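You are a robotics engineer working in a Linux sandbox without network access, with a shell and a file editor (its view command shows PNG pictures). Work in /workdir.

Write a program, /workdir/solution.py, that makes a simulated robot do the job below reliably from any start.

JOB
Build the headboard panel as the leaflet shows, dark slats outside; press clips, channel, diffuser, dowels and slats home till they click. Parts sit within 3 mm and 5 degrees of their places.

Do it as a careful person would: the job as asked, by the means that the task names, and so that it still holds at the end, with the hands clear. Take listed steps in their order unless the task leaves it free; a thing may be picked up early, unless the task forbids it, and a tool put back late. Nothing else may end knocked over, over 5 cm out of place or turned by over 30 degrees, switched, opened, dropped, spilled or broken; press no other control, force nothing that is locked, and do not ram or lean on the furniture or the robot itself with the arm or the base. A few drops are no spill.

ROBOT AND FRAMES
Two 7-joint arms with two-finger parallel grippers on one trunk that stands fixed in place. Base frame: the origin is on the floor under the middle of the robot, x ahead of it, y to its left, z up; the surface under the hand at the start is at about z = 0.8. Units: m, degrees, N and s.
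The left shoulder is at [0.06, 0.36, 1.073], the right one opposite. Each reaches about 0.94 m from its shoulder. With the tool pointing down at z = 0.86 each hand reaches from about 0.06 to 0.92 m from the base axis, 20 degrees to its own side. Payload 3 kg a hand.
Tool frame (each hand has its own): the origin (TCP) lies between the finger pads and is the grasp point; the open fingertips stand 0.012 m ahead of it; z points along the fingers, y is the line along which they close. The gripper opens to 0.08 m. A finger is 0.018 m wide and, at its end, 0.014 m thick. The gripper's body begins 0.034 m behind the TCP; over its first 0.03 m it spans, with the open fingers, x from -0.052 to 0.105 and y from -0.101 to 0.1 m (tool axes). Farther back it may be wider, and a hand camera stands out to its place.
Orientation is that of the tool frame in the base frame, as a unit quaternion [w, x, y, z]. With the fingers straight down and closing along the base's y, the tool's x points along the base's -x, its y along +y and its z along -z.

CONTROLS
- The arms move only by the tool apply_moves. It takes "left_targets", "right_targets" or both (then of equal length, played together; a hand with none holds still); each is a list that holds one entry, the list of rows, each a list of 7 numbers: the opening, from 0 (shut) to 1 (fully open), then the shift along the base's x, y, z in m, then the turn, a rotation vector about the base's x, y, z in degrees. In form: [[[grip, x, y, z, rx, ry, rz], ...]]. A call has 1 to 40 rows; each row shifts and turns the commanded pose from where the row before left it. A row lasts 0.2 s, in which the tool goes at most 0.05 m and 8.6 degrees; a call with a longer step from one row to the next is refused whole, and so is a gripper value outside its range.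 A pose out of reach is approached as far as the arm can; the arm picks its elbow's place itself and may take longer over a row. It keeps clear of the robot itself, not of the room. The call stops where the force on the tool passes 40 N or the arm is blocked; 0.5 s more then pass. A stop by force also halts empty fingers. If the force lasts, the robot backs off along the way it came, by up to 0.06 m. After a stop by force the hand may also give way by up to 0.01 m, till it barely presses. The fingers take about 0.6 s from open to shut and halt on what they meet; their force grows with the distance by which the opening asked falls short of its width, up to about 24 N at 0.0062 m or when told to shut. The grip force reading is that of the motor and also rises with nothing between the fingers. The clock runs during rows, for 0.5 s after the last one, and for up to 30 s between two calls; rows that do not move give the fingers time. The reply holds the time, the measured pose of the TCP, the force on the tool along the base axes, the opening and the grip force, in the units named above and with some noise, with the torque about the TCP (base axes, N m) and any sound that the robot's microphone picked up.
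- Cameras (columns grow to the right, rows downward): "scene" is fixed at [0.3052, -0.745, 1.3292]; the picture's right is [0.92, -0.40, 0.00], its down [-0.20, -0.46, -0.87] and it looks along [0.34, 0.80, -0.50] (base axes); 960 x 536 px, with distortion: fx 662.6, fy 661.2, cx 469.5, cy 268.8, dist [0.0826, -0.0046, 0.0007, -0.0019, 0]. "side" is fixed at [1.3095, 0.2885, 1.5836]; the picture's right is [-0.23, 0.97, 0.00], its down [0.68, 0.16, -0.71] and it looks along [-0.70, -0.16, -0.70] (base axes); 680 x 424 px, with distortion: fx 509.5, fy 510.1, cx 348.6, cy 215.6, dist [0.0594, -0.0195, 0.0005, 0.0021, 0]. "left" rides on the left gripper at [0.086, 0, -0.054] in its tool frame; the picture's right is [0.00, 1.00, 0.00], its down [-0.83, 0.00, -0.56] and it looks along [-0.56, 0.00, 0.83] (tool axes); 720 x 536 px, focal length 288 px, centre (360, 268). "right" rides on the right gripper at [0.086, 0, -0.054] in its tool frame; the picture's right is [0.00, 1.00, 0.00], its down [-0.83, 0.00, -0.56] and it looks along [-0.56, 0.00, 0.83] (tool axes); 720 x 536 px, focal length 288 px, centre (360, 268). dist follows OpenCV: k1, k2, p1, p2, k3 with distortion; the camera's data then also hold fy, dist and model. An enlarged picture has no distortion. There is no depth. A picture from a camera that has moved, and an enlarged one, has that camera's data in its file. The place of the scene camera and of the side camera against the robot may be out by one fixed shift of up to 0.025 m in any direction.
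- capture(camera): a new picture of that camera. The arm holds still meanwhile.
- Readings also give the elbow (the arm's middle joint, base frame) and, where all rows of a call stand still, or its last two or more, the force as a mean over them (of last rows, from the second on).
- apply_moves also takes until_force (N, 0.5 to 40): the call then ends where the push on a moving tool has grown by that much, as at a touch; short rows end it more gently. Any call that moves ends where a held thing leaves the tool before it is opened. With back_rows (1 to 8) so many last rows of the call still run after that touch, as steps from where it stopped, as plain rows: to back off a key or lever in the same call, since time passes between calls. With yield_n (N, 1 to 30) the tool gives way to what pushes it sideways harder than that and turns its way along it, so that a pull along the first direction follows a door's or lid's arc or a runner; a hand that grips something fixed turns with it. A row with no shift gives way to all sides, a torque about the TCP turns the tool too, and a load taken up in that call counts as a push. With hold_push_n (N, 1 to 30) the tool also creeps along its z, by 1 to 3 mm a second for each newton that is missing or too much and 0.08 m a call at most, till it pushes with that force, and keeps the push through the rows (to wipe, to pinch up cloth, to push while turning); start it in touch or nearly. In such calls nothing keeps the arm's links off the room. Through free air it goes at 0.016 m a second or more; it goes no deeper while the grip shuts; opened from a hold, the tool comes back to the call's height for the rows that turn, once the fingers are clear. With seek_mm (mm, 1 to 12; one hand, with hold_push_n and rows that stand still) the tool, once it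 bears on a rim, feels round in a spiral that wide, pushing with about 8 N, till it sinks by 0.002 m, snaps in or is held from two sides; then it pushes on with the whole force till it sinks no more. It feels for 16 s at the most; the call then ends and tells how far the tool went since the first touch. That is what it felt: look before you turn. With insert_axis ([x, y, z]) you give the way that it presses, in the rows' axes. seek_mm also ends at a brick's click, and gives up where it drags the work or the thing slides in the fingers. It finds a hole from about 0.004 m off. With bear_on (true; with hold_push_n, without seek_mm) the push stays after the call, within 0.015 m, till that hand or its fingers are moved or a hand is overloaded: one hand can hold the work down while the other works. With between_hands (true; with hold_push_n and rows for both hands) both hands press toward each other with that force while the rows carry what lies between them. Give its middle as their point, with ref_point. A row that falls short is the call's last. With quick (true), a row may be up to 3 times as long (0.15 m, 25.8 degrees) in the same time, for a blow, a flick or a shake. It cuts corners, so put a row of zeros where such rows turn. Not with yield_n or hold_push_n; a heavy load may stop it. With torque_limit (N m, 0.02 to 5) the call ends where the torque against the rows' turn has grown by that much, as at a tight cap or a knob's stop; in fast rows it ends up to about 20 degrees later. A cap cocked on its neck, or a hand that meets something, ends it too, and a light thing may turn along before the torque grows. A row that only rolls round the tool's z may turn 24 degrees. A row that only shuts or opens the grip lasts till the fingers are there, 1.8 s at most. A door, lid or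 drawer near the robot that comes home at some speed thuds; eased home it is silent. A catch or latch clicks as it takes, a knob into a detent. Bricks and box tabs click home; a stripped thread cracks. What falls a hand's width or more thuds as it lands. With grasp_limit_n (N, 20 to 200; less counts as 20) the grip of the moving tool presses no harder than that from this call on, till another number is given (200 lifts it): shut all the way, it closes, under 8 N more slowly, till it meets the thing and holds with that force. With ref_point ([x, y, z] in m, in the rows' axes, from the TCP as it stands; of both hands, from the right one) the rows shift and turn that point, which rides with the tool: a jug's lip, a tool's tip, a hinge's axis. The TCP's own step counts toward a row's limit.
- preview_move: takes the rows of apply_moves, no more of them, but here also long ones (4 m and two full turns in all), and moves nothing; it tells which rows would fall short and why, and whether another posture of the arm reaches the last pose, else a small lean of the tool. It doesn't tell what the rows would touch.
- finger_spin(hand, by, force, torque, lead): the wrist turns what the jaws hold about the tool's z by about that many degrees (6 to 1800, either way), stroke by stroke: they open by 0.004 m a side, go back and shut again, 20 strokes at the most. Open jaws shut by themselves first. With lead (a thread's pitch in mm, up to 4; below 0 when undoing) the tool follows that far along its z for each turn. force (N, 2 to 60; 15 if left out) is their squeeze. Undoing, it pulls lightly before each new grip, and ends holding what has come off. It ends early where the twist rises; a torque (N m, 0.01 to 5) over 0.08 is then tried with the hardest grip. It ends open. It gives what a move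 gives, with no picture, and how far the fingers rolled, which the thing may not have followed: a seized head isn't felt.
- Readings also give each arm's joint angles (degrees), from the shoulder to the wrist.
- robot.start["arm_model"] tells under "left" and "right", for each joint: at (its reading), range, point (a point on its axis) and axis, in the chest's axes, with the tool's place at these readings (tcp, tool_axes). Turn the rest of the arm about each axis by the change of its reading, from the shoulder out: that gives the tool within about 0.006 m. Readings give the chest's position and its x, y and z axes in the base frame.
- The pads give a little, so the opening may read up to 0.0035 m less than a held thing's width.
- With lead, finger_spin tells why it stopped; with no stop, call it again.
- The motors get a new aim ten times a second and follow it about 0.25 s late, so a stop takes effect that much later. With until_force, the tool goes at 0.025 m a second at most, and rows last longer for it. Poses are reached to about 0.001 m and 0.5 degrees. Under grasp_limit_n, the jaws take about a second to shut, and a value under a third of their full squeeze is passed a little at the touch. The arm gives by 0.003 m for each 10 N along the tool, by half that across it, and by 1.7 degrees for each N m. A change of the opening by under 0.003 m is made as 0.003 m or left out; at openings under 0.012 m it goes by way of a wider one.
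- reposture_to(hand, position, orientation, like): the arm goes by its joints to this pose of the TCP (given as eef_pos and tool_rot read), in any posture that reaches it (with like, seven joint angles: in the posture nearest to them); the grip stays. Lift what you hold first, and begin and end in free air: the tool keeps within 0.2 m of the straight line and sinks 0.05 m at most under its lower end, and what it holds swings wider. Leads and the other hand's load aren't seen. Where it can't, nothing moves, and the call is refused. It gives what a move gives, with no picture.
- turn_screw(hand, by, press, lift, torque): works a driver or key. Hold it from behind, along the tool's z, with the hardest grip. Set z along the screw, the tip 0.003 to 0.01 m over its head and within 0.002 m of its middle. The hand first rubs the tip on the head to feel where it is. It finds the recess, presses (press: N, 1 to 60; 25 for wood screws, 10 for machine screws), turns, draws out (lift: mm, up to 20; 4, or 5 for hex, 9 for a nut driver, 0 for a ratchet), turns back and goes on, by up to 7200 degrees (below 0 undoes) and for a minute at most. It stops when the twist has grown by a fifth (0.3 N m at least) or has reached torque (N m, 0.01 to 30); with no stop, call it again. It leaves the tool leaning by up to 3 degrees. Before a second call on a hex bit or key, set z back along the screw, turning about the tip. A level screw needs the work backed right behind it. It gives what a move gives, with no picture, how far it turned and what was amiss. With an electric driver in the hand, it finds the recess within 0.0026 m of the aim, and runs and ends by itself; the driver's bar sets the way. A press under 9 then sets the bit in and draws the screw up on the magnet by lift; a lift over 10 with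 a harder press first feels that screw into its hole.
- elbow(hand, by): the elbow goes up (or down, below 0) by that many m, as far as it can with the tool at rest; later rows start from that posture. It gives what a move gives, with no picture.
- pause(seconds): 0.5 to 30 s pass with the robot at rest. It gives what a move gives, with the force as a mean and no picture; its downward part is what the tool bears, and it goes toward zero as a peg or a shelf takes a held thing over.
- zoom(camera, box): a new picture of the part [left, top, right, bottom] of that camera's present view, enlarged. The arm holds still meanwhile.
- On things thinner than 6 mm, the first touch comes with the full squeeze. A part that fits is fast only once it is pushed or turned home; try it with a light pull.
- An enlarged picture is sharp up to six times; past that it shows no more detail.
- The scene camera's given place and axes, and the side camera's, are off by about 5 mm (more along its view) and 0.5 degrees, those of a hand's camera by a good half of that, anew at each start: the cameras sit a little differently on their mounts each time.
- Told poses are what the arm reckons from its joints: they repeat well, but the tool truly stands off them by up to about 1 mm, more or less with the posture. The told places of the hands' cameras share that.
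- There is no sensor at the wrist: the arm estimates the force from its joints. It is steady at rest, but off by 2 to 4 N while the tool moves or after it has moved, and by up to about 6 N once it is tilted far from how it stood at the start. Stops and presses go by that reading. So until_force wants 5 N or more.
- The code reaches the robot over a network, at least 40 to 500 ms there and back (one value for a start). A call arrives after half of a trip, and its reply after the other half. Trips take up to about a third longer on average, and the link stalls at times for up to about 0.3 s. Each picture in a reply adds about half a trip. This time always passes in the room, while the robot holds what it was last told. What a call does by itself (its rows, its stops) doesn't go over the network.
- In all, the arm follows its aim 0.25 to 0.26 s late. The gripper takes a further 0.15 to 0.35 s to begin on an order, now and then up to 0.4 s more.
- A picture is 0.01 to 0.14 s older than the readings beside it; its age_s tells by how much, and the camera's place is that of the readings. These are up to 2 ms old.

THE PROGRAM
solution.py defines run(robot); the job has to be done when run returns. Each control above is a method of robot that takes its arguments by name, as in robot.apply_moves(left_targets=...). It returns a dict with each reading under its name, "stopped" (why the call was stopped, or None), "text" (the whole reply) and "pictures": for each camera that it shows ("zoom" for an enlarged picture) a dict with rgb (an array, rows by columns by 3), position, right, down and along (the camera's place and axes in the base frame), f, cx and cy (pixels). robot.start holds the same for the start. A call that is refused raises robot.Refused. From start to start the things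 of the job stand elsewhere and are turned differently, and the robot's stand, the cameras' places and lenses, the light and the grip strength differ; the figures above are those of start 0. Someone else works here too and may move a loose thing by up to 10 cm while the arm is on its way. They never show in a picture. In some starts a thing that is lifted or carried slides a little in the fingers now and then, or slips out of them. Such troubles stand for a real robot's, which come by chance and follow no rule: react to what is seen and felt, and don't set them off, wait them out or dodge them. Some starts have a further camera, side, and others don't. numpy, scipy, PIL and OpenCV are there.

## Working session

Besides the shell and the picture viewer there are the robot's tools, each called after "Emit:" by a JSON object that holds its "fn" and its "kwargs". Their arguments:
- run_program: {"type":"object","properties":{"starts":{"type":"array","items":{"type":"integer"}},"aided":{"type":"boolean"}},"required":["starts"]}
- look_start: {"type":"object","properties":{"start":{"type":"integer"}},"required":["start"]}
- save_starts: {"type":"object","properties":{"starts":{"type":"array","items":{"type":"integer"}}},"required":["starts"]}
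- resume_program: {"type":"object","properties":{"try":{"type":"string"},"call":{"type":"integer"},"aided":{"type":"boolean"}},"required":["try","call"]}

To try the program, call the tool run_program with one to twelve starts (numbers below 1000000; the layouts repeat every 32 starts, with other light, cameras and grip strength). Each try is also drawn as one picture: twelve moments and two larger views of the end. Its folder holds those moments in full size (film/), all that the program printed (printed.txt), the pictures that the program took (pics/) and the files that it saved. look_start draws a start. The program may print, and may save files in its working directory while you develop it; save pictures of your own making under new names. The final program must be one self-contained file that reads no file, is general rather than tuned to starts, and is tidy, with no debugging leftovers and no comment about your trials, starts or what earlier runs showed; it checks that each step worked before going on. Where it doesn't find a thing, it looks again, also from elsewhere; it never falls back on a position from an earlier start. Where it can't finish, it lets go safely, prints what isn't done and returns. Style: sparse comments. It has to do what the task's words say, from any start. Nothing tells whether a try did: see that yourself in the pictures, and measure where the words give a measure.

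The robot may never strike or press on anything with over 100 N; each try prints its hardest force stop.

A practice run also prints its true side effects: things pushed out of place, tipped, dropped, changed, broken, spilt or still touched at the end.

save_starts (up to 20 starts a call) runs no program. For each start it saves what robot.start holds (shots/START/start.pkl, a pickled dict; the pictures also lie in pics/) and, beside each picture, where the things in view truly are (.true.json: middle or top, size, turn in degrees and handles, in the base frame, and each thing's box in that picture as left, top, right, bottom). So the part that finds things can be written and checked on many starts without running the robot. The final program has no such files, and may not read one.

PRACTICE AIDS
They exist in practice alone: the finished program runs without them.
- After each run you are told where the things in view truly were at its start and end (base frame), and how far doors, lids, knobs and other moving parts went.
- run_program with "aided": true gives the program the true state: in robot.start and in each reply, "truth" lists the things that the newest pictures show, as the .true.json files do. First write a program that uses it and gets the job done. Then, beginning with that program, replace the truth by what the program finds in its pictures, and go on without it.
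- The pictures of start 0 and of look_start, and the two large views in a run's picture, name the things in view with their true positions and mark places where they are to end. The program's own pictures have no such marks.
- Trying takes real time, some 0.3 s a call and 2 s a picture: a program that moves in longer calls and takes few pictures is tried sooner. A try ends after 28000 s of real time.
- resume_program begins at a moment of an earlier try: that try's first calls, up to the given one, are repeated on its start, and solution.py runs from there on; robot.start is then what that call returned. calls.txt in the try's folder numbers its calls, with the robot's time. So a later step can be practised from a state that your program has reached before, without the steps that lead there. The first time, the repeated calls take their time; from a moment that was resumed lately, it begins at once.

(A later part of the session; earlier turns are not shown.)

```bash
cd /workdir && cat src/a_core.py src/b_fit.py
```

```text
"""Assembles the headboard panel: rails, clips, channel, diode bar, diffuser, dowels, slats."""
from collections import namedtuple
from itertools import product

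import cv2
import numpy as np
from scipy import ndimage as ndi
from scipy.optimize import least_squares
from scipy.spatial.transform import Rotation

MM = 1e-3
UP = np.array([0.0, 0.0, 1.0])
DOWN = np.diag([-1.0, 1.0, -1.0])
TIP = 12.4 * MM
LENS = np.array([0.086, 0.0, -0.054])
LENS_AXES = np.array([[0, 1, 0], [-0.82682, 0, -0.56246], [-0.56246, 0, 0.82682]]).T
WIDTH, HEIGHT = 720, 536


class Trouble(Exception):
    pass


def vec(*values):
    return np.array(values, float)


def unit(v):
    return v / np.maximum(np.linalg.norm(v, axis=-1, keepdims=True), 1e-12)


def turn(rotvec):
    return Rotation.from_rotvec(rotvec, degrees=True).as_matrix()


def rotvec(R):
    return Rotation.from_matrix(R).as_rotvec(degrees=True)


def rx(angle):
    return turn([angle, 0, 0])


def ry(angle):
    return turn([0, angle, 0])


def rz(angle):
    return turn([0, 0, angle])


def wrap(angle, period=360.0):
    return (angle + period / 2) % period - period / 2


def heading(v):
    return np.degrees(np.arctan2(v[1], v[0]))


def lattice(*ranges):
    return np.stack(np.meshgrid(*ranges), -1).reshape(-1, len(ranges))


def steps(reach, step):
    return np.arange(-int(reach / step), int(reach / step) + 1) * step


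class Pose:
    def __init__(self, p, R=np.eye(3)):
        self.p, self.R = np.array(p, float), np.array(R, float)

    def __matmul__(self, other):
        if isinstance(other, Pose):
            return Pose(self.p + self.R @ other.p, self.R @ other.R)
        return np.asarray(other) @ self.R.T + self.p

    def inv(self):
        return Pose(-self.R.T @ self.p, self.R.T)

    def moved(self, shift):
        return Pose(self.p + shift, self.R)

    @property
    def yaw(self):
        return heading(self.R[:, 0])


def downward(p, yaw=0.0, tilt=0.0):
    """Tool pose with the fingers down; a positive tilt lifts the camera."""
    return Pose(p, rz(yaw) @ ry(tilt) @ DOWN)


class View:
    """A hand camera's picture together with the pose of that hand."""

    def __init__(self, picture, tool, hand):
        self.rgb = picture["rgb"]
        self.f, self.centre = picture["f"], vec(picture["cx"], picture["cy"]) - 0.5
        self.tool, self.opening, self.neutral = tool, hand.width, hand.neutral
        self.camera = tool @ hand.mount
        self.cache = {}

    def project(self, points):
        q = (points - self.camera.p) @ self.camera.R
        depth = np.maximum(q[..., 2], 1e-3)
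        return self.centre + self.f * q[..., :2] / depth[..., None], depth

    def inside(self, uv, margin=2):
        return ((uv > margin) & (uv < vec(WIDTH, HEIGHT) - 1 - margin)).all(-1)

    def ray(self, uv):
        d = (np.asarray(uv, float) - self.centre) / self.f
        return np.concatenate([d, np.ones_like(d[..., :1])], -1) @ self.camera.R.T

    def on_level(self, uv, z):
        d = self.ray(uv)
        return self.camera.p + d * (z - self.camera.p[2]) / d[..., 2:]

    def smooth(self, sigma):
        key = round(max(float(sigma), 0.6), 1)
        if key not in self.cache:
            self.cache[key] = cv2.GaussianBlur(self.rgb.astype(np.float32), (0, 0), key)
        return self.cache[key]

    def likeness(self, shape, uv):
        """How well the colours at these pixels suit the part, from 0 to 1."""
        gaps = (tones(sample(self.smooth(0.7), uv)) - self.neutral - shape.tone) / shape.spread
        return np.exp(-0.1 * (gaps ** 2).sum(-1) ** 1.5)

    def strokes(self, radius):
        """Edge strength in eight directions, spread over the radius in pixels."""
        key = ("strokes", int(max(round(radius), 1)))
        if key not in self.cache:
            sigma = max(key[1] / 3, 1)
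            a, b = edge_field(self.smooth(sigma), 0.1 / sigma ** 0.5)
            kernel = cv2.getStructuringElement(cv2.MORPH_ELLIPSE, (2 * key[1] + 1,) * 2)
            layers = (np.maximum(a * np.cos(t) + b * np.sin(t), 0) ** 3 / (a * a + b * b + 1e-6)
                      for t in np.arange(8, dtype=np.float32) * np.float32(np.pi / 4))
            self.cache[key] = np.array([cv2.GaussianBlur(cv2.dilate(m, kernel), (0, 0), key[1] / 2) for m in layers])
        return self.cache[key]


def tones(rgb):
    """Brightness, warmth and yellowness."""
    return np.log(rgb + 4) @ np.float32([[0, 1, -0.5], [1, 0, 1], [0, -1, -0.5]])


def edge_field(rgb, faint):
    """Cosine and sine of twice the edges' direction, scaled by their strength (at most 1)."""
    root = np.sqrt(rgb + 4)
    du, dv = (cv2.Sobel(root, -1, *order, scale=1 / 8) for order in ((1, 0), (0, 1)))
    ones = np.ones(3, np.float32)
    a, b = (du * du - dv * dv) @ ones, 2 * (du * dv) @ ones
    scale = np.hypot(a, b) + faint ** 2
    return a / scale, b / scale


def sample(image, uv):
    flat = uv.reshape(-1, 2).astype(np.float32)
    count = len(flat)
    flat = np.resize(flat, (count // 1024 + 1, 1024, 2))
    out = cv2.remap(image, flat, None, cv2.INTER_LINEAR, borderMode=cv2.BORDER_REPLICATE)
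    return out.reshape((-1,) + image.shape[2:])[:count].reshape(uv.shape[:-1] + image.shape[2:])


def level_grid(low, high, step, z):
    xs, ys = np.arange(low[0], high[0], step), np.arange(low[1], high[1], step)
    return np.stack([*np.meshgrid(xs, ys, indexing="ij"), np.full((len(xs), len(ys)), z)], -1)


def blocked(points, eye, middles, halves):
    """Whether the line of sight from each point to the eye passes through one of the boxes."""
    if not len(middles):
        return np.zeros(len(points), bool)
    d = (eye - points)[:, None]
    d = np.where(abs(d) < 1e-9, 1e-9, d)
    a, b = (middles - halves - points[:, None]) / d, (middles + halves - points[:, None]) / d
    enter, leave = np.minimum(a, b).max(-1), np.maximum(a, b).min(-1)
    return ((enter < leave) & (leave > 0) & (enter < 1)).any(1)


def behind_fingers(view, points, margin=0.3 * MM):
    w = view.opening / 2 / MM
    boxes = MM * np.array([box for s in (-1, 1) for box in (
        (0, s * (w + 7), 2, 9, 6.6, 8), (0, s * (w + 12), -10, 9.5, 6, 4), (0, s * (w + 18), -26, 11, 10, 12))]
                          + [(0, 0, -70, 30, 101, 36)])
    local = view.tool.inv()
    return blocked(local @ points, local @ view.camera.p, boxes[:, :3], boxes[:, 3:] + margin)


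class Shape:
    """Edge model in mm, x along the part: boxes with rounded edges, holes along z, or a rod."""

    def __init__(self, name, size, boxes=None, bevel=0.3, holes=(), rod=False, tone=(0, 0, 0), spread=(.3, .13, .04)):
        self.name, self.size, self.rod = name, MM * vec(*size), rod
        self.tone, self.spread = np.float32(tone), np.float32(spread)
        boxes = np.reshape([(0, 0, 0, *size, bevel)] if boxes is None else boxes, (-1, 7)) * MM
        self.middles, self.halves, self.bevels = boxes[:, :3], boxes[:, 3:6] / 2, boxes[:, 6]
        self.holes = np.reshape(holes, (-1, 5)) * MM
        self.corners = np.array([[x, y, z] for x in (-.5, .5) for y in (-.5, .5) for z in (-.5, .5)]) * self.size
        rows = []
        for middle, half, radius in zip(self.middles, self.halves, self.bevels):
            for along, a, b in (np.roll(np.eye(3), -k, 0) for k in range(3)):
                reach = half @ along - radius
                count = int(np.clip(np.sqrt(abs(reach) / MM) * 3, 1, 30))
                for t in (np.arange(count) + 0.5) / count * 2 - 1:
                    for u, v in ((a, b), (a, -b), (-a, b), (-a, -b)):
                        core = middle + along * t * reach + (u + v) * (half - radius)
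                        rows.append([*core, *along, *u, *v, radius])
        self.rows = np.reshape(rows, (-1, 13))

    def edges(self, eye):
        """Points and directions of the edges seen from the eye, in the part's frame."""
        if self.rod:
            return self.rod_edges(eye)
        core, along, u, v, radius = np.split(self.rows, [3, 6, 9, 12], 1)
        fu, fv = ((eye - core) * u).sum(1, keepdims=True), ((eye - core) * v).sum(1, keepdims=True)
        crease = (fu > 0) & (fv > 0)
        normal = unit(np.where(crease, u + v, abs(fv) * u + abs(fu) * v))
        keep = (((fu > 0) | (fv > 0)) & ~(crease & (radius > 1.5 * MM)))[:, 0]
        points, along = (core + radius * normal)[keep], along[keep]
        outside = points + 0.3 * MM * normal[keep]
        for x, y, radius, low, high in self.holes:
            ring, tangent = circle(20)
            ring = vec(x, y, high if eye[2] > 0 else low) + radius * ring
            points, along = np.r_[points, ring], np.r_[along, tangent]
            outside = np.r_[outside, ring + 0.3 * MM * np.sign(eye[2]) * UP]
        seen = ~blocked(outside, eye, self.middles, self.halves - 0.3 * self.bevels[:, None])
        return points[seen], along[seen]

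    def rod_edges(self, eye):
        half, radius, chamfer = self.size[0] / 2, self.size[1] / 2, self.bevels[0]
        across = vec(0, eye[1], eye[2])
        cosine = min(radius / np.linalg.norm(across), 1.0)
        toward = unit(across)
        aside = np.cross([1, 0, 0], toward) * np.sqrt(1 - cosine ** 2)
        xs = np.linspace(-1, 1, 12)[:, None] * vec(half - 2 * chamfer, 0, 0)
        points = [xs + radius * (cosine * toward + s * aside) for s in (-1, 1)]
        along = [np.tile(vec(1, 0, 0), (24, 1))]
        ring, tangent = (np.roll(a, 1, 1) for a in circle(24))
        for s in (-1, 1):
            for x, r, flat in ((half, radius - chamfer, True), (half - chamfer, radius, False)):
                rim = vec(s * x, 0, 0) + r * ring
                sight = unit(eye - rim)
                end, side = s * sight[:, 0], (sight * ring).sum(1)
                seen = (end + side > 0) & (end < 0) if flat else (end + side > 0) != (side > 0)
                seen |= flat & (end > 0)
                points.append(rim[seen])
                along.append(tangent[seen])
        return np.concatenate(points), np.concatenate(along)


def circle(count):
    a = np.linspace(0, 2 * np.pi, count, endpoint=False)
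    return np.stack([np.cos(a), np.sin(a), 0 * a], -1), np.stack([-np.sin(a), np.cos(a), 0 * a], -1)


def seek_edges(view, points, along, reach):
    """For each model point the nearest strong edge across it: its pixel, normal and weight."""
    uv, depth = view.project(points)
    tangent = unit(view.project(points + 0.1 * MM * along)[0] - uv)
    normal = tangent[:, ::-1] * [1, -1]
    scale = view.f / depth
    span = np.maximum(reach * scale, 2.5)
    steps = np.linspace(-1, 1, 21)
    sigma = max(np.median(span) / 8, 0.8)
    line = uv[:, None] + normal[:, None] * (span[:, None] * steps)[..., None]
    image = view.smooth(2 ** (round(2 * np.log2(sigma)) / 2))
    colour = np.sqrt(sum(sample(image, line + tangent[:, None] * k * 1.5 * sigma) for k in (-1, 0, 1)) / 3 + 4)
    slope = np.linalg.norm(np.gradient(colour, axis=1), axis=-1) * (10 * sigma / span)[:, None]
    peak = (slope[:, 1:-1] >= slope[:, :-2]) & (slope[:, 1:-1] >= slope[:, 2:])
    k = 1 + (peak * slope[:, 1:-1] * np.exp(-1.5 * steps[1:-1] ** 2)).argmax(1)
    a, b, c = (slope[np.arange(len(k)), k + d] for d in (-1, 0, 1))
    offset = (steps[k] + 0.1 * np.clip((a - c) / (2 * (a - 2 * b + c) - 1e-9), -0.5, 0.5)) * span
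    weight = peak.any(1) * b ** 2 / (b ** 2 + 0.12 ** 2) * view.inside(line[:, 0]) * view.inside(line[:, -1])
    return uv + normal * offset[:, None], normal, weight


class Thing:
    def __init__(self, shape, pose, worth=1.0):
        self.shape, self.pose, self.worth = shape, pose, worth

    @property
    def top(self):
        return (self.pose @ self.shape.corners)[:, 2].max()

    def distance(self, points):
        """Distance of the points from the thing's hull, below zero inside."""
        gaps = abs(self.pose.inv() @ points)
        if self.shape.rod:
            gaps = np.stack([gaps[..., 0], np.hypot(gaps[..., 1], gaps[..., 2])], -1)
        gaps = gaps - self.shape.size[:gaps.shape[-1]] / 2
        return np.linalg.norm(np.maximum(gaps, 0), axis=-1) + np.minimum(gaps.max(-1), 0)

    def hides(self, points, eye, margin=-0.5 * MM):
        local = self.pose.inv()
        return blocked(local @ points, local @ eye, self.shape.middles, self.shape.halves + margin)

    def covers(self, points, margin=0.0):
        """Whether the points lie over or under the thing."""
        outline = cv2.convexHull(np.float32(self.pose @ self.shape.corners)[:, :2].copy())[:, 0]
        inward = unit(np.roll(outline, -1, 0) - outline)[:, ::-1] * [-1, 1]
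        return (points[..., :2] @ inward.T - (outline * inward).sum(1) > -margin).all(-1)


def in_sight(view, points, others=()):
    seen = view.inside(view.project(points)[0], 4) & ~behind_fingers(view, points)
    for thing in others:
        seen &= ~thing.hides(points, view.camera.p)
    return seen


def visible_edges(shape, pose, view, others=()):
    points, along = shape.edges(pose.inv() @ view.camera.p)
    points, along = pose @ points, along @ pose.R.T
    seen = in_sight(view, points, others)
    return points[seen], along[seen]


def support(shape, pose, views, blur, shifts=np.zeros((1, 3)), others=()):
    """Share of the edges that the pictures show, for each shift; edges along and across count alike."""
    sums, counts = np.zeros((2, len(shifts))), np.zeros((2, 1))
    for view in views:
        points, along = visible_edges(shape, pose, view, others)
        if len(points) < 5:
            continue
        uv, depth = view.project(points)
        du, dv = (view.project(points + 0.1 * MM * along)[0] - uv).T
        layer = np.round(np.arctan2(du, -dv) / (np.pi / 8)).astype(int) % 8
        u, v = np.round(view.project(points + shifts[:, None])[0]).astype(int).T
        found = view.strokes(blur * view.f / np.median(depth))[layer[:, None], v.clip(0, HEIGHT - 1), u.clip(0, WIDTH - 1)]
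        lengthwise = abs(along @ pose.R[:, 0]) > 0.999
        sums += [found[lengthwise].sum(0), found[~lengthwise].sum(0)]
        counts += [[lengthwise.sum()], [(~lengthwise).sum()]]
    return (sums / (counts + 2)).mean(0)


def fit_pose(shape, pose, views, reaches=(3, 1.5, 0.8, 0.5), slack=(20, 20, 20, 20, 20, 20), others=()):
    """Refines a pose on the pictures' edges; slack (mm, degrees, own axes) ties it to where it began.

    Returns the pose and the share of the model's edges that were found.
    """
    prior = pose
    stiffness = np.diag(1 / vec(*slack) ** 2)
    quality = 0.0
    for reach in np.repeat(reaches, 2):
        J, gaps, weights = [], [], []
        for view in views:
            points, along = visible_edges(shape, pose, view, others)
            if len(points) < 5:
                continue
            target, normal, weight = seek_edges(view, points, along, reach * MM)
            uv, depth = view.project(points)
            slant = ((uv - view.centre) * normal).sum(1, keepdims=True) / view.f
            push = np.c_[normal, -slant] @ view.camera.R.T @ prior.R
            lever = (points - pose.p) @ prior.R / MM
            J.append(np.c_[push, np.radians(np.cross(lever, push))])
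            gaps.append(((target - uv) * normal).sum(1) * depth / view.f / MM)
            weights.append(weight)
        if not J:
            return pose, 0.0
        J, gaps, weights = map(np.concatenate, (J, gaps, weights))
        drift = np.r_[(pose.p - prior.p) @ prior.R / MM, rotvec(prior.R.T @ pose.R)]
        step = np.zeros(6)
        for _ in range(4):
            w = weights / (1 + ((gaps - J @ step) / (0.35 * reach)) ** 2) / (0.6 * reach) ** 2
            step = np.linalg.solve(J.T @ (w[:, None] * J) + stiffness, J.T @ (w * gaps) - stiffness @ drift)
        pose = Pose(pose.p + prior.R @ step[:3] * MM, turn(prior.R @ step[3:]) @ pose.R)
        quality = np.mean(weights * np.exp(-((gaps - J @ step) / max(0.4, reach / 2)) ** 2))
    return pose, quality


RAIL = Shape("rail", (250, 22, 22), holes=[(x, 0, 3.7, -11, 11) for x in (-78, 78)], tone=(-.17, .82, .02))
CLIP = Shape("clip", (15.8, 22.6, 15.8), [(0, 0, -6.05, 15.75, 18.9, 3.6, 0.15), (0, -10.38, 0, 15.75, 1.85, 15.7, 0.15),
                                          (0, 10.38, 0, 15.75, 1.85, 15.7, 0.15)], holes=[(0, 0, 3.5, -7.85, -4.25)],
             tone=(0, .07, -.02), spread=(.7, .12, .04))
CHANNEL = Shape("channel", (190, 18, 15), [(0, 0, -6.6, 190, 14.4, 1.8, 0.4), (0, -8.1, 0, 190, 1.8, 15, 0.5),
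                                           (0, 8.1, 0, 190, 1.8, 15, 0.5)], tone=(.1, 0, -.03), spread=(.6, .2, .04))
BAR = Shape("diode bar", (186, 12, 8), bevel=1.0, tone=(.55, 1.3, .38), spread=(.3, .5, .18))
DIFFUSER = Shape("diffuser", (190, 18, 13), [(0, 0, 1.3, 190, 18, 10.4, 3.2), (0, 0, -4, 188, 13.8, 5, 1.0)],
                 tone=(.73, .19, 0), spread=(.2, .07, .03))
DOWEL = Shape("dowel", (30, 10, 10), bevel=1.25, rod=True, tone=(.25, .76, .07), spread=(.4, .13, .04))
PALE = Shape("pale slat", (190, 30, 18), holes=[(x, 0, 5.7, -9, 9) for x in (-60, 60)], tone=(.35, .79, .10))
DARK = Shape("dark slat", (190, 30, 18), holes=[(x, 0, 5.7, -9, 9) for x in (-60, 60)], tone=(-.55, .55, -.07),
             spread=(.3, .16, .045))
RACK = Shape("rack", (265, 25.5, 10), holes=[(34 * k - 119, 0, 5.5, -5, 5) for k in range(8)], tone=(.38, .74, .07))
```

```bash
cd /workdir && cat src/c_hand.py src/d_board.py src/f_job.py
```

```text
class Hand:
    """One arm; keeps track of its commanded pose and of its camera's mount."""

    def __init__(self, robot, name):
        self.robot, self.name = robot, name
        self.side = 1 if name == "left" else -1
        self.shoulder = vec(*robot.start["chest position"]) + robot.start["arm_model"][name]["point"][0]
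        self.mount = Pose(LENS, LENS_AXES)
        self.grip, self.snaps, self.neutral = 1.0, 0, np.zeros(3)
        self.board = self.load = None
        self.read(robot.start)
        self.aim = self.pose

    def read(self, reply):
        w, x, y, z = reply[self.name + "_tool_rot"]
        self.pose = Pose(reply[self.name + "_eef_pos"], Rotation.from_quat([x, y, z, w]).as_matrix())
        self.width = reply[self.name + "_gripper_width"]
        self.force = vec(*reply[self.name + "_wrist_force"])
        self.joints = reply[self.name + "_joint angles"]
        self.stopped, self.text = reply["stopped"], reply["text"]
        self.snaps += "snap" in self.text or "click" in self.text

    def azimuth(self, p):
        return heading(p - self.shoulder)

    def roll_for(self, p, yaw):
        """Angle of the last joint with the fingers down at this place."""
        return self.side * (yaw - self.azimuth(p))

    @property
    def yaw(self):
        rough = self.azimuth(self.pose.p) + self.side * self.joints[6]
        return rough + wrap(heading(self.pose.R[:, 1]) - 90 - rough)

    def yaw_for(self, pose):
        """The pose's yaw, unwrapped into the last joint's range, or None."""
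        for extra in (0, -360, 360):
            yaw = wrap(heading(pose.R[:, 1]) - 90) + extra
            if -198 < self.roll_for(pose.p, yaw) < 108:
                return yaw
        return None

    def stretch(self, pose):
        """Distance from the shoulder to the wrist; the arm is straight at 0.719 m."""
        flange = pose.p - 0.207 * pose.R[:, 2] - self.shoulder
        along = flange @ pose.R[:, 2]
        return np.hypot(np.linalg.norm(flange - along * pose.R[:, 2]) - 0.088, along)

    def reaches(self, pose, limit=0.700):
        return self.stretch(pose) < limit and self.yaw_for(pose) is not None

    def rows_to(self, start, goal, step, yaw_change=0.0):
        swing = rotvec(goal.R @ (rz(yaw_change) @ start.R).T)
        count = int(max(1, np.ceil(np.linalg.norm(goal.p - start.p) / step),
                        np.ceil((abs(yaw_change) + np.linalg.norm(swing)) / 8)))
        rows, last = [], start.R
        for k in range(1, count + 1):
            R = rz(yaw_change * k / count) @ turn(rz(-yaw_change) @ swing * k / count) @ start.R
            rows.append([self.grip, *((goal.p - start.p) / count), *rotvec(R @ last.T)])
            last = R
        return rows

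    def play(self, rows, **options):
        for first in range(0, len(rows), 40):
            part = [[float(v) for v in row] for row in rows[first:first + 40]]
            self.read(self.robot.apply_moves(**{self.name + "_targets": [part]}, **options))
            if self.stopped:
                self.aim = self.pose
                return False
            for row in part:
                self.aim = Pose(self.aim.p + row[1:4], turn(row[4:]) @ self.aim.R)
        return True

    def go(self, *goals, step=0.045):
        """Moves along straight lines and comes to rest."""
        rows, start, yaw = [], self.aim, self.yaw
        for goal in goals:
            new_yaw = self.yaw_for(goal)
            change = 0.0 if new_yaw is None or abs(new_yaw - yaw) < 30 else new_yaw - yaw
            rows += self.rows_to(start, goal, step, change)
            start, yaw = goal, yaw if new_yaw is None else new_yaw
        if not self.play(rows + self.still(3)):
            raise Trouble("the %s arm was stopped: %s" % (self.name, self.stopped))
        if not self.is_at(goal, 2.5):
            self.aim = self.pose
            self.play(self.rows_to(self.aim, goal, 4 * MM) + self.still(2), until_force=8)
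        if not self.is_at(goal, 4):
            raise Trouble("the %s arm falls short" % self.name)

    def still(self, count):
        return [[self.grip] + [0] * 6] * count

    def is_at(self, goal, tolerance):
        """Whether the tool is within so many mm and degrees of the goal."""
        return max(np.linalg.norm(self.pose.p - goal.p) / MM, np.linalg.norm(rotvec(goal.R @ self.pose.R.T))) < tolerance

    def feel(self, goal, step=3 * MM, force=7):
        """Moves slowly and stops at a touch; tells whether the way was free."""
        return self.play(self.rows_to(self.aim, goal, step), until_force=force)

    def settle(self, goal, tolerance=0.25):
        """Nudges the arm till its reading is at the goal."""
        for _ in range(6):
            gap, twist = goal.p - self.pose.p, rotvec(goal.R @ self.pose.R.T)
            if np.linalg.norm(gap * [1, 1, 0.5]) < tolerance * MM and np.linalg.norm(twist) < tolerance * 1.2:
                break
            if not self.is_at(goal, 4) or not self.is_at(self.aim, 4):
                break
            if not self.play([[self.grip, *gap * 0.7, *twist * 0.6]], until_force=9):
                break

    def push(self, force, moves=np.zeros((7, 6)), **options):
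        """Presses down through the moves; tells whether something snapped in."""
        before = self.snaps
        if self.pose.R[2, 2] > -0.998:
            options["insert_axis"] = [0.0, 0.0, -1.0]
        self.play([[self.grip, *move] for move in moves], hold_push_n=force, **options)
        self.aim = self.pose
        return self.snaps > before

    def within_reach(self, pose):
        """The pose, drawn toward the shoulder if the arm is too short for it."""
        return pose.moved(unit((self.shoulder - pose.p) * [1, 1, 0]) * max(self.stretch(pose) - 0.70, 0))

    @property
    def holds(self):
        return self.grip == 0 and self.width > 3 * MM

    def repose(self, goal, leaning=False):
        """Goes to the pose by the joints, with the elbow up."""
        azimuth = -self.side * self.azimuth(goal.p)
        wrist = [65, 48, azimuth - 140] if leaning else [0, 50, self.roll_for(goal.p, self.yaw_for(goal))]
        x, y, z, w = Rotation.from_matrix(goal.R).as_quat()
        self.read(self.robot.reposture_to(hand=self.name, position=goal.p.tolist(), orientation=[w, x, y, z],
                                          like=[float(v) for v in (azimuth, 15, 0, 120, *wrist)]))
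        self.aim = goal if self.is_at(goal, 2) else self.pose

    def wait(self, seconds=0.5):
        self.read(self.robot.pause(seconds=seconds))

    def set_opening(self, width):
        self.grip = float(np.clip(width / 0.08, 0, 1))
        self.play(self.still(4))

    def look(self, points=None, margin=0.0):
        """A picture, enlarged round the given points."""
        box = None
        if points is not None:
            camera = self.pose @ self.mount
            q = (np.reshape(points, (-1, 3)) - camera.p) @ camera.R
            depth = np.maximum(q[:, 2:], 0.02)
            uv, pad = vec(WIDTH, HEIGHT) / 2 + 288.1 * q[:, :2] / depth, 288.1 * margin / depth
            low = np.clip((uv - pad).min(0), 0, [WIDTH, HEIGHT])
            high = np.clip((uv + pad).max(0), 0, [WIDTH, HEIGHT])
            share = max(((high - low) / [WIDTH, HEIGHT]).max(), 1 / 6)
            if share < 0.9:
                size = share * vec(WIDTH, HEIGHT)
                corner = np.clip((low + high - size) / 2, 0, vec(WIDTH, HEIGHT) - size)
                box = [float(v) for v in (*corner, *(corner + size))]
        if box is None:
            picture = self.robot.capture(camera=self.name)["pictures"][self.name]
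        else:
            picture = self.robot.zoom(camera=self.name, box=box)["pictures"]["zoom"]
        axes = np.array([picture["right"], picture["down"], picture["along"]]).T
        view = View(picture, Pose(self.pose.p, Rotation.from_matrix(axes @ LENS_AXES.T).as_matrix()), self)
        seen(self, view)  # DEV
        return view


RINGS = MM * np.array([[x, y, 0] for x in (-60, 60) for y in (-104, -52, 52, 104)], float)

RING_EDGES = Shape("rings", (240, 250, 0), [], holes=[(x, y, r, 0, 0) for x, y, _ in RINGS / MM for r in (5.6, 7.8)])


def ring_map(view, grid, step):
    radius = np.hypot(*np.mgrid[-12:13, -12:13]) * step
    size = int(10.5 * MM / step)
    template = (abs(radius - 6.7 * MM) < 1.2 * MM).astype(np.float32)[12 - size:13 + size, 12 - size:13 + size]
    uv = view.project(grid)[0]
    rgb = sample(view.smooth(0.7), uv) * view.inside(uv)[..., None]
    warm = np.pad(rgb[..., 0] - 0.6 * rgb[..., 2], size, mode="edge").astype(np.float32)
    return cv2.matchTemplate(warm, template, cv2.TM_CCOEFF_NORMED)


def find_board(view):
    """Rough pose of the board from the pattern of its eight ringed holes."""
    z, step = 0.827, 1.0 * MM
    grid = level_grid((0.25, -0.45), (0.95, 0.45), step, z)
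    score = ring_map(view, grid, step)
    peaks = (score == ndi.maximum_filter(score, 15)) & (score > 0.45)
    spots = (grid[peaks] @ [1, 1j, 0])[np.argsort(-score[peaks])[:40]]
    pattern, best = RINGS @ [1, 1j, 0], (5, None, None)
    for a in spots:
        for b in spots:
            for i, j in ((0, 2), (1, 3), (4, 6), (5, 7)):
                scale = (b - a) / (pattern[j] - pattern[i])
                if 0.85 < abs(scale) < 1.15 and scale.real > 0:
                    gaps = abs(a + (pattern - pattern[i])[:, None] * scale - spots).min(1)
                    votes = np.clip(1 - (gaps / (6 * MM)) ** 2, 0, 1).sum()
                    if votes > best[0]:
                        best = (votes, a - pattern[i] * scale, scale)
    if best[1] is None:
        return None
    _, middle, scale = best
    eye = view.camera.p
    return Pose(eye + (vec(middle.real, middle.imag, z) - eye) / abs(scale), rz(np.angle(scale, deg=True)))


def find_ring(view, guess, search=8 * MM):
    """Pixel of a ring's centre, from its outer edge, or None."""
    step, half = 0.9 * MM, search + 10 * MM
    if not view.inside(view.project(guess)[0]):
        return None
    grid = level_grid(guess - half, guess + half, step, guess[2])
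    score = ring_map(view, grid, step) * (np.linalg.norm(grid - guess, axis=-1) < search)
    if score.max() < 0.5:
        return None
    centre = grid.reshape(-1, 3)[score.argmax()]
    angles = np.linspace(0, 2 * np.pi, 48, endpoint=False)
    out = np.stack([np.cos(angles), np.sin(angles), 0 * angles], -1)
    radii = np.arange(6.3, 10.0, 0.05) * MM
    terms = np.c_[out[:, :2], np.ones(48)]
    for _ in range(3):
        uv = view.project(centre + out[:, None] * radii[:, None])[0]
        if not view.inside(uv).all():
            return None
        fall = -np.diff(ndi.gaussian_filter1d(sample(view.smooth(0.7), uv)[..., 0], 4, axis=1), axis=1)
        fall = np.maximum(fall - 0.5 * fall.max(1, keepdims=True), 0) + 1e-9
        edge = fall @ (radii[1:] + radii[:-1]) / 2 / fall.sum(1)
        fit = np.linalg.lstsq(terms, edge, rcond=None)[0]
        centre = centre + [fit[0], fit[1], 0]
    return view.project(centre)[0] if np.std(edge - terms @ fit) < 0.25 * MM else None


def finger_edges(opening):
    """Edges of the fingertips on their faces toward the camera, in the tool frame."""
    points, along = [], []
    for s in (-1, 1):
        for y in (9.25, 14.2):
            points += [(9, s * (opening / 2 / MM + y), z) for z in np.linspace(-4, 7, 8)]
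            along += [(0, 0, 1)] * 8
        points += [(9, s * (opening / 2 / MM + y), 9.57) for y in np.linspace(10.2, 13, 8)]
        along += [(0, 1, 0)] * 8
    return MM * np.array(points), np.array(along, float)


def solve_mount(board, board_views, finger_views):
    """Camera mount and board pose that explain the rings and the fingertips in the pictures."""
    rings = []
    for view in board_views:
        found = [(ring, find_ring(view, board @ ring, 14 * MM)) for ring in RINGS]
        found = [pair for pair in found if pair[1] is not None]
        if len(found) >= 4:
            rings.append((view, *map(np.array, zip(*found))))
    if len(rings) < 4:
        raise Trouble("the board's holes are not seen well enough")
    tips = []

    def errors(x):
        mount = Pose(LENS + x[:3] * MM, turn(x[3:6]) @ LENS_AXES)
        pose = Pose(board.p + x[6:9] * MM, turn(x[9:]) @ board.R)
        for view in board_views + finger_views:
            view.camera = view.tool @ mount
        out = []
        for view, points, pixels in rings:
            uv, depth = view.project(pose @ points)
            out.append(((uv - pixels) * depth[:, None] / view.f / MM).ravel())
        for view, points, pixels, normal, weight in tips:
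            uv, depth = view.project(points)
            out.append(((uv - pixels) * normal).sum(1) * weight * depth / view.f / MM)
        return np.concatenate(out)

    x = least_squares(errors, np.zeros(12)).x
    for reach in (2.0, 1.0, 0.5):
        errors(x)
        tips = []
        for view in finger_views:
            points, along = finger_edges(view.opening)
            points = view.tool @ points
            tips.append((view, points, *seek_edges(view, points, along @ view.tool.R.T, reach * MM)))
        x = least_squares(errors, x, loss="soft_l1", f_scale=0.2).x
    spread = np.median(abs(errors(x)))
    return (Pose(LENS + x[:3] * MM, turn(x[3:6]) @ LENS_AXES),
            Pose(board.p + x[6:9] * MM, rz(x[11]) @ board.R), spread)


def calibrate(hand):
    """Finds the board with this hand and measures how its camera truly sits."""
    s, board = hand.side, None
    for x, y in ((0.48, 0.06), (0.56, 0.12), (0.42, 0.0), (0.58, 0.0)):
        hand.go(downward((x, s * y, 1.10)))
        board = find_board(hand.look())
        if board is not None:
            break
    else:
        raise Trouble("the board is not found")
    views, tips = [], []
    for shift, yaw, tilt in (((-.03, 0, .17), 0, 0), ((0, s * .03, .15), -s * 70, 0), ((-.03, s * .03, .15), s * 50, 0),
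                             ((-.05, s * .04, .13), 0, -22), ((-.06, s * .05, .14), 0, 15), ((-.05, s * .04, .10), 0, 0)):
        hand.go(hand.within_reach(downward(board.p + shift, yaw, tilt)))
        views.append(hand.look(board @ RINGS, 0.025))
    for opening in (0.03, 0.07):
        hand.set_opening(opening)
        hand.wait()
        tips.append(hand.look(hand.pose @ finger_edges(opening)[0], 0.012))
    hand.set_opening(0.08)
    hand.mount, hand.board, spread = solve_mount(board, views, tips)
    log("calib", hand.name, show(hand.board), "%.2f" % spread)  # DEV
    if spread > 0.3:
        raise Trouble("the %s camera cannot be calibrated" % hand.name)
```

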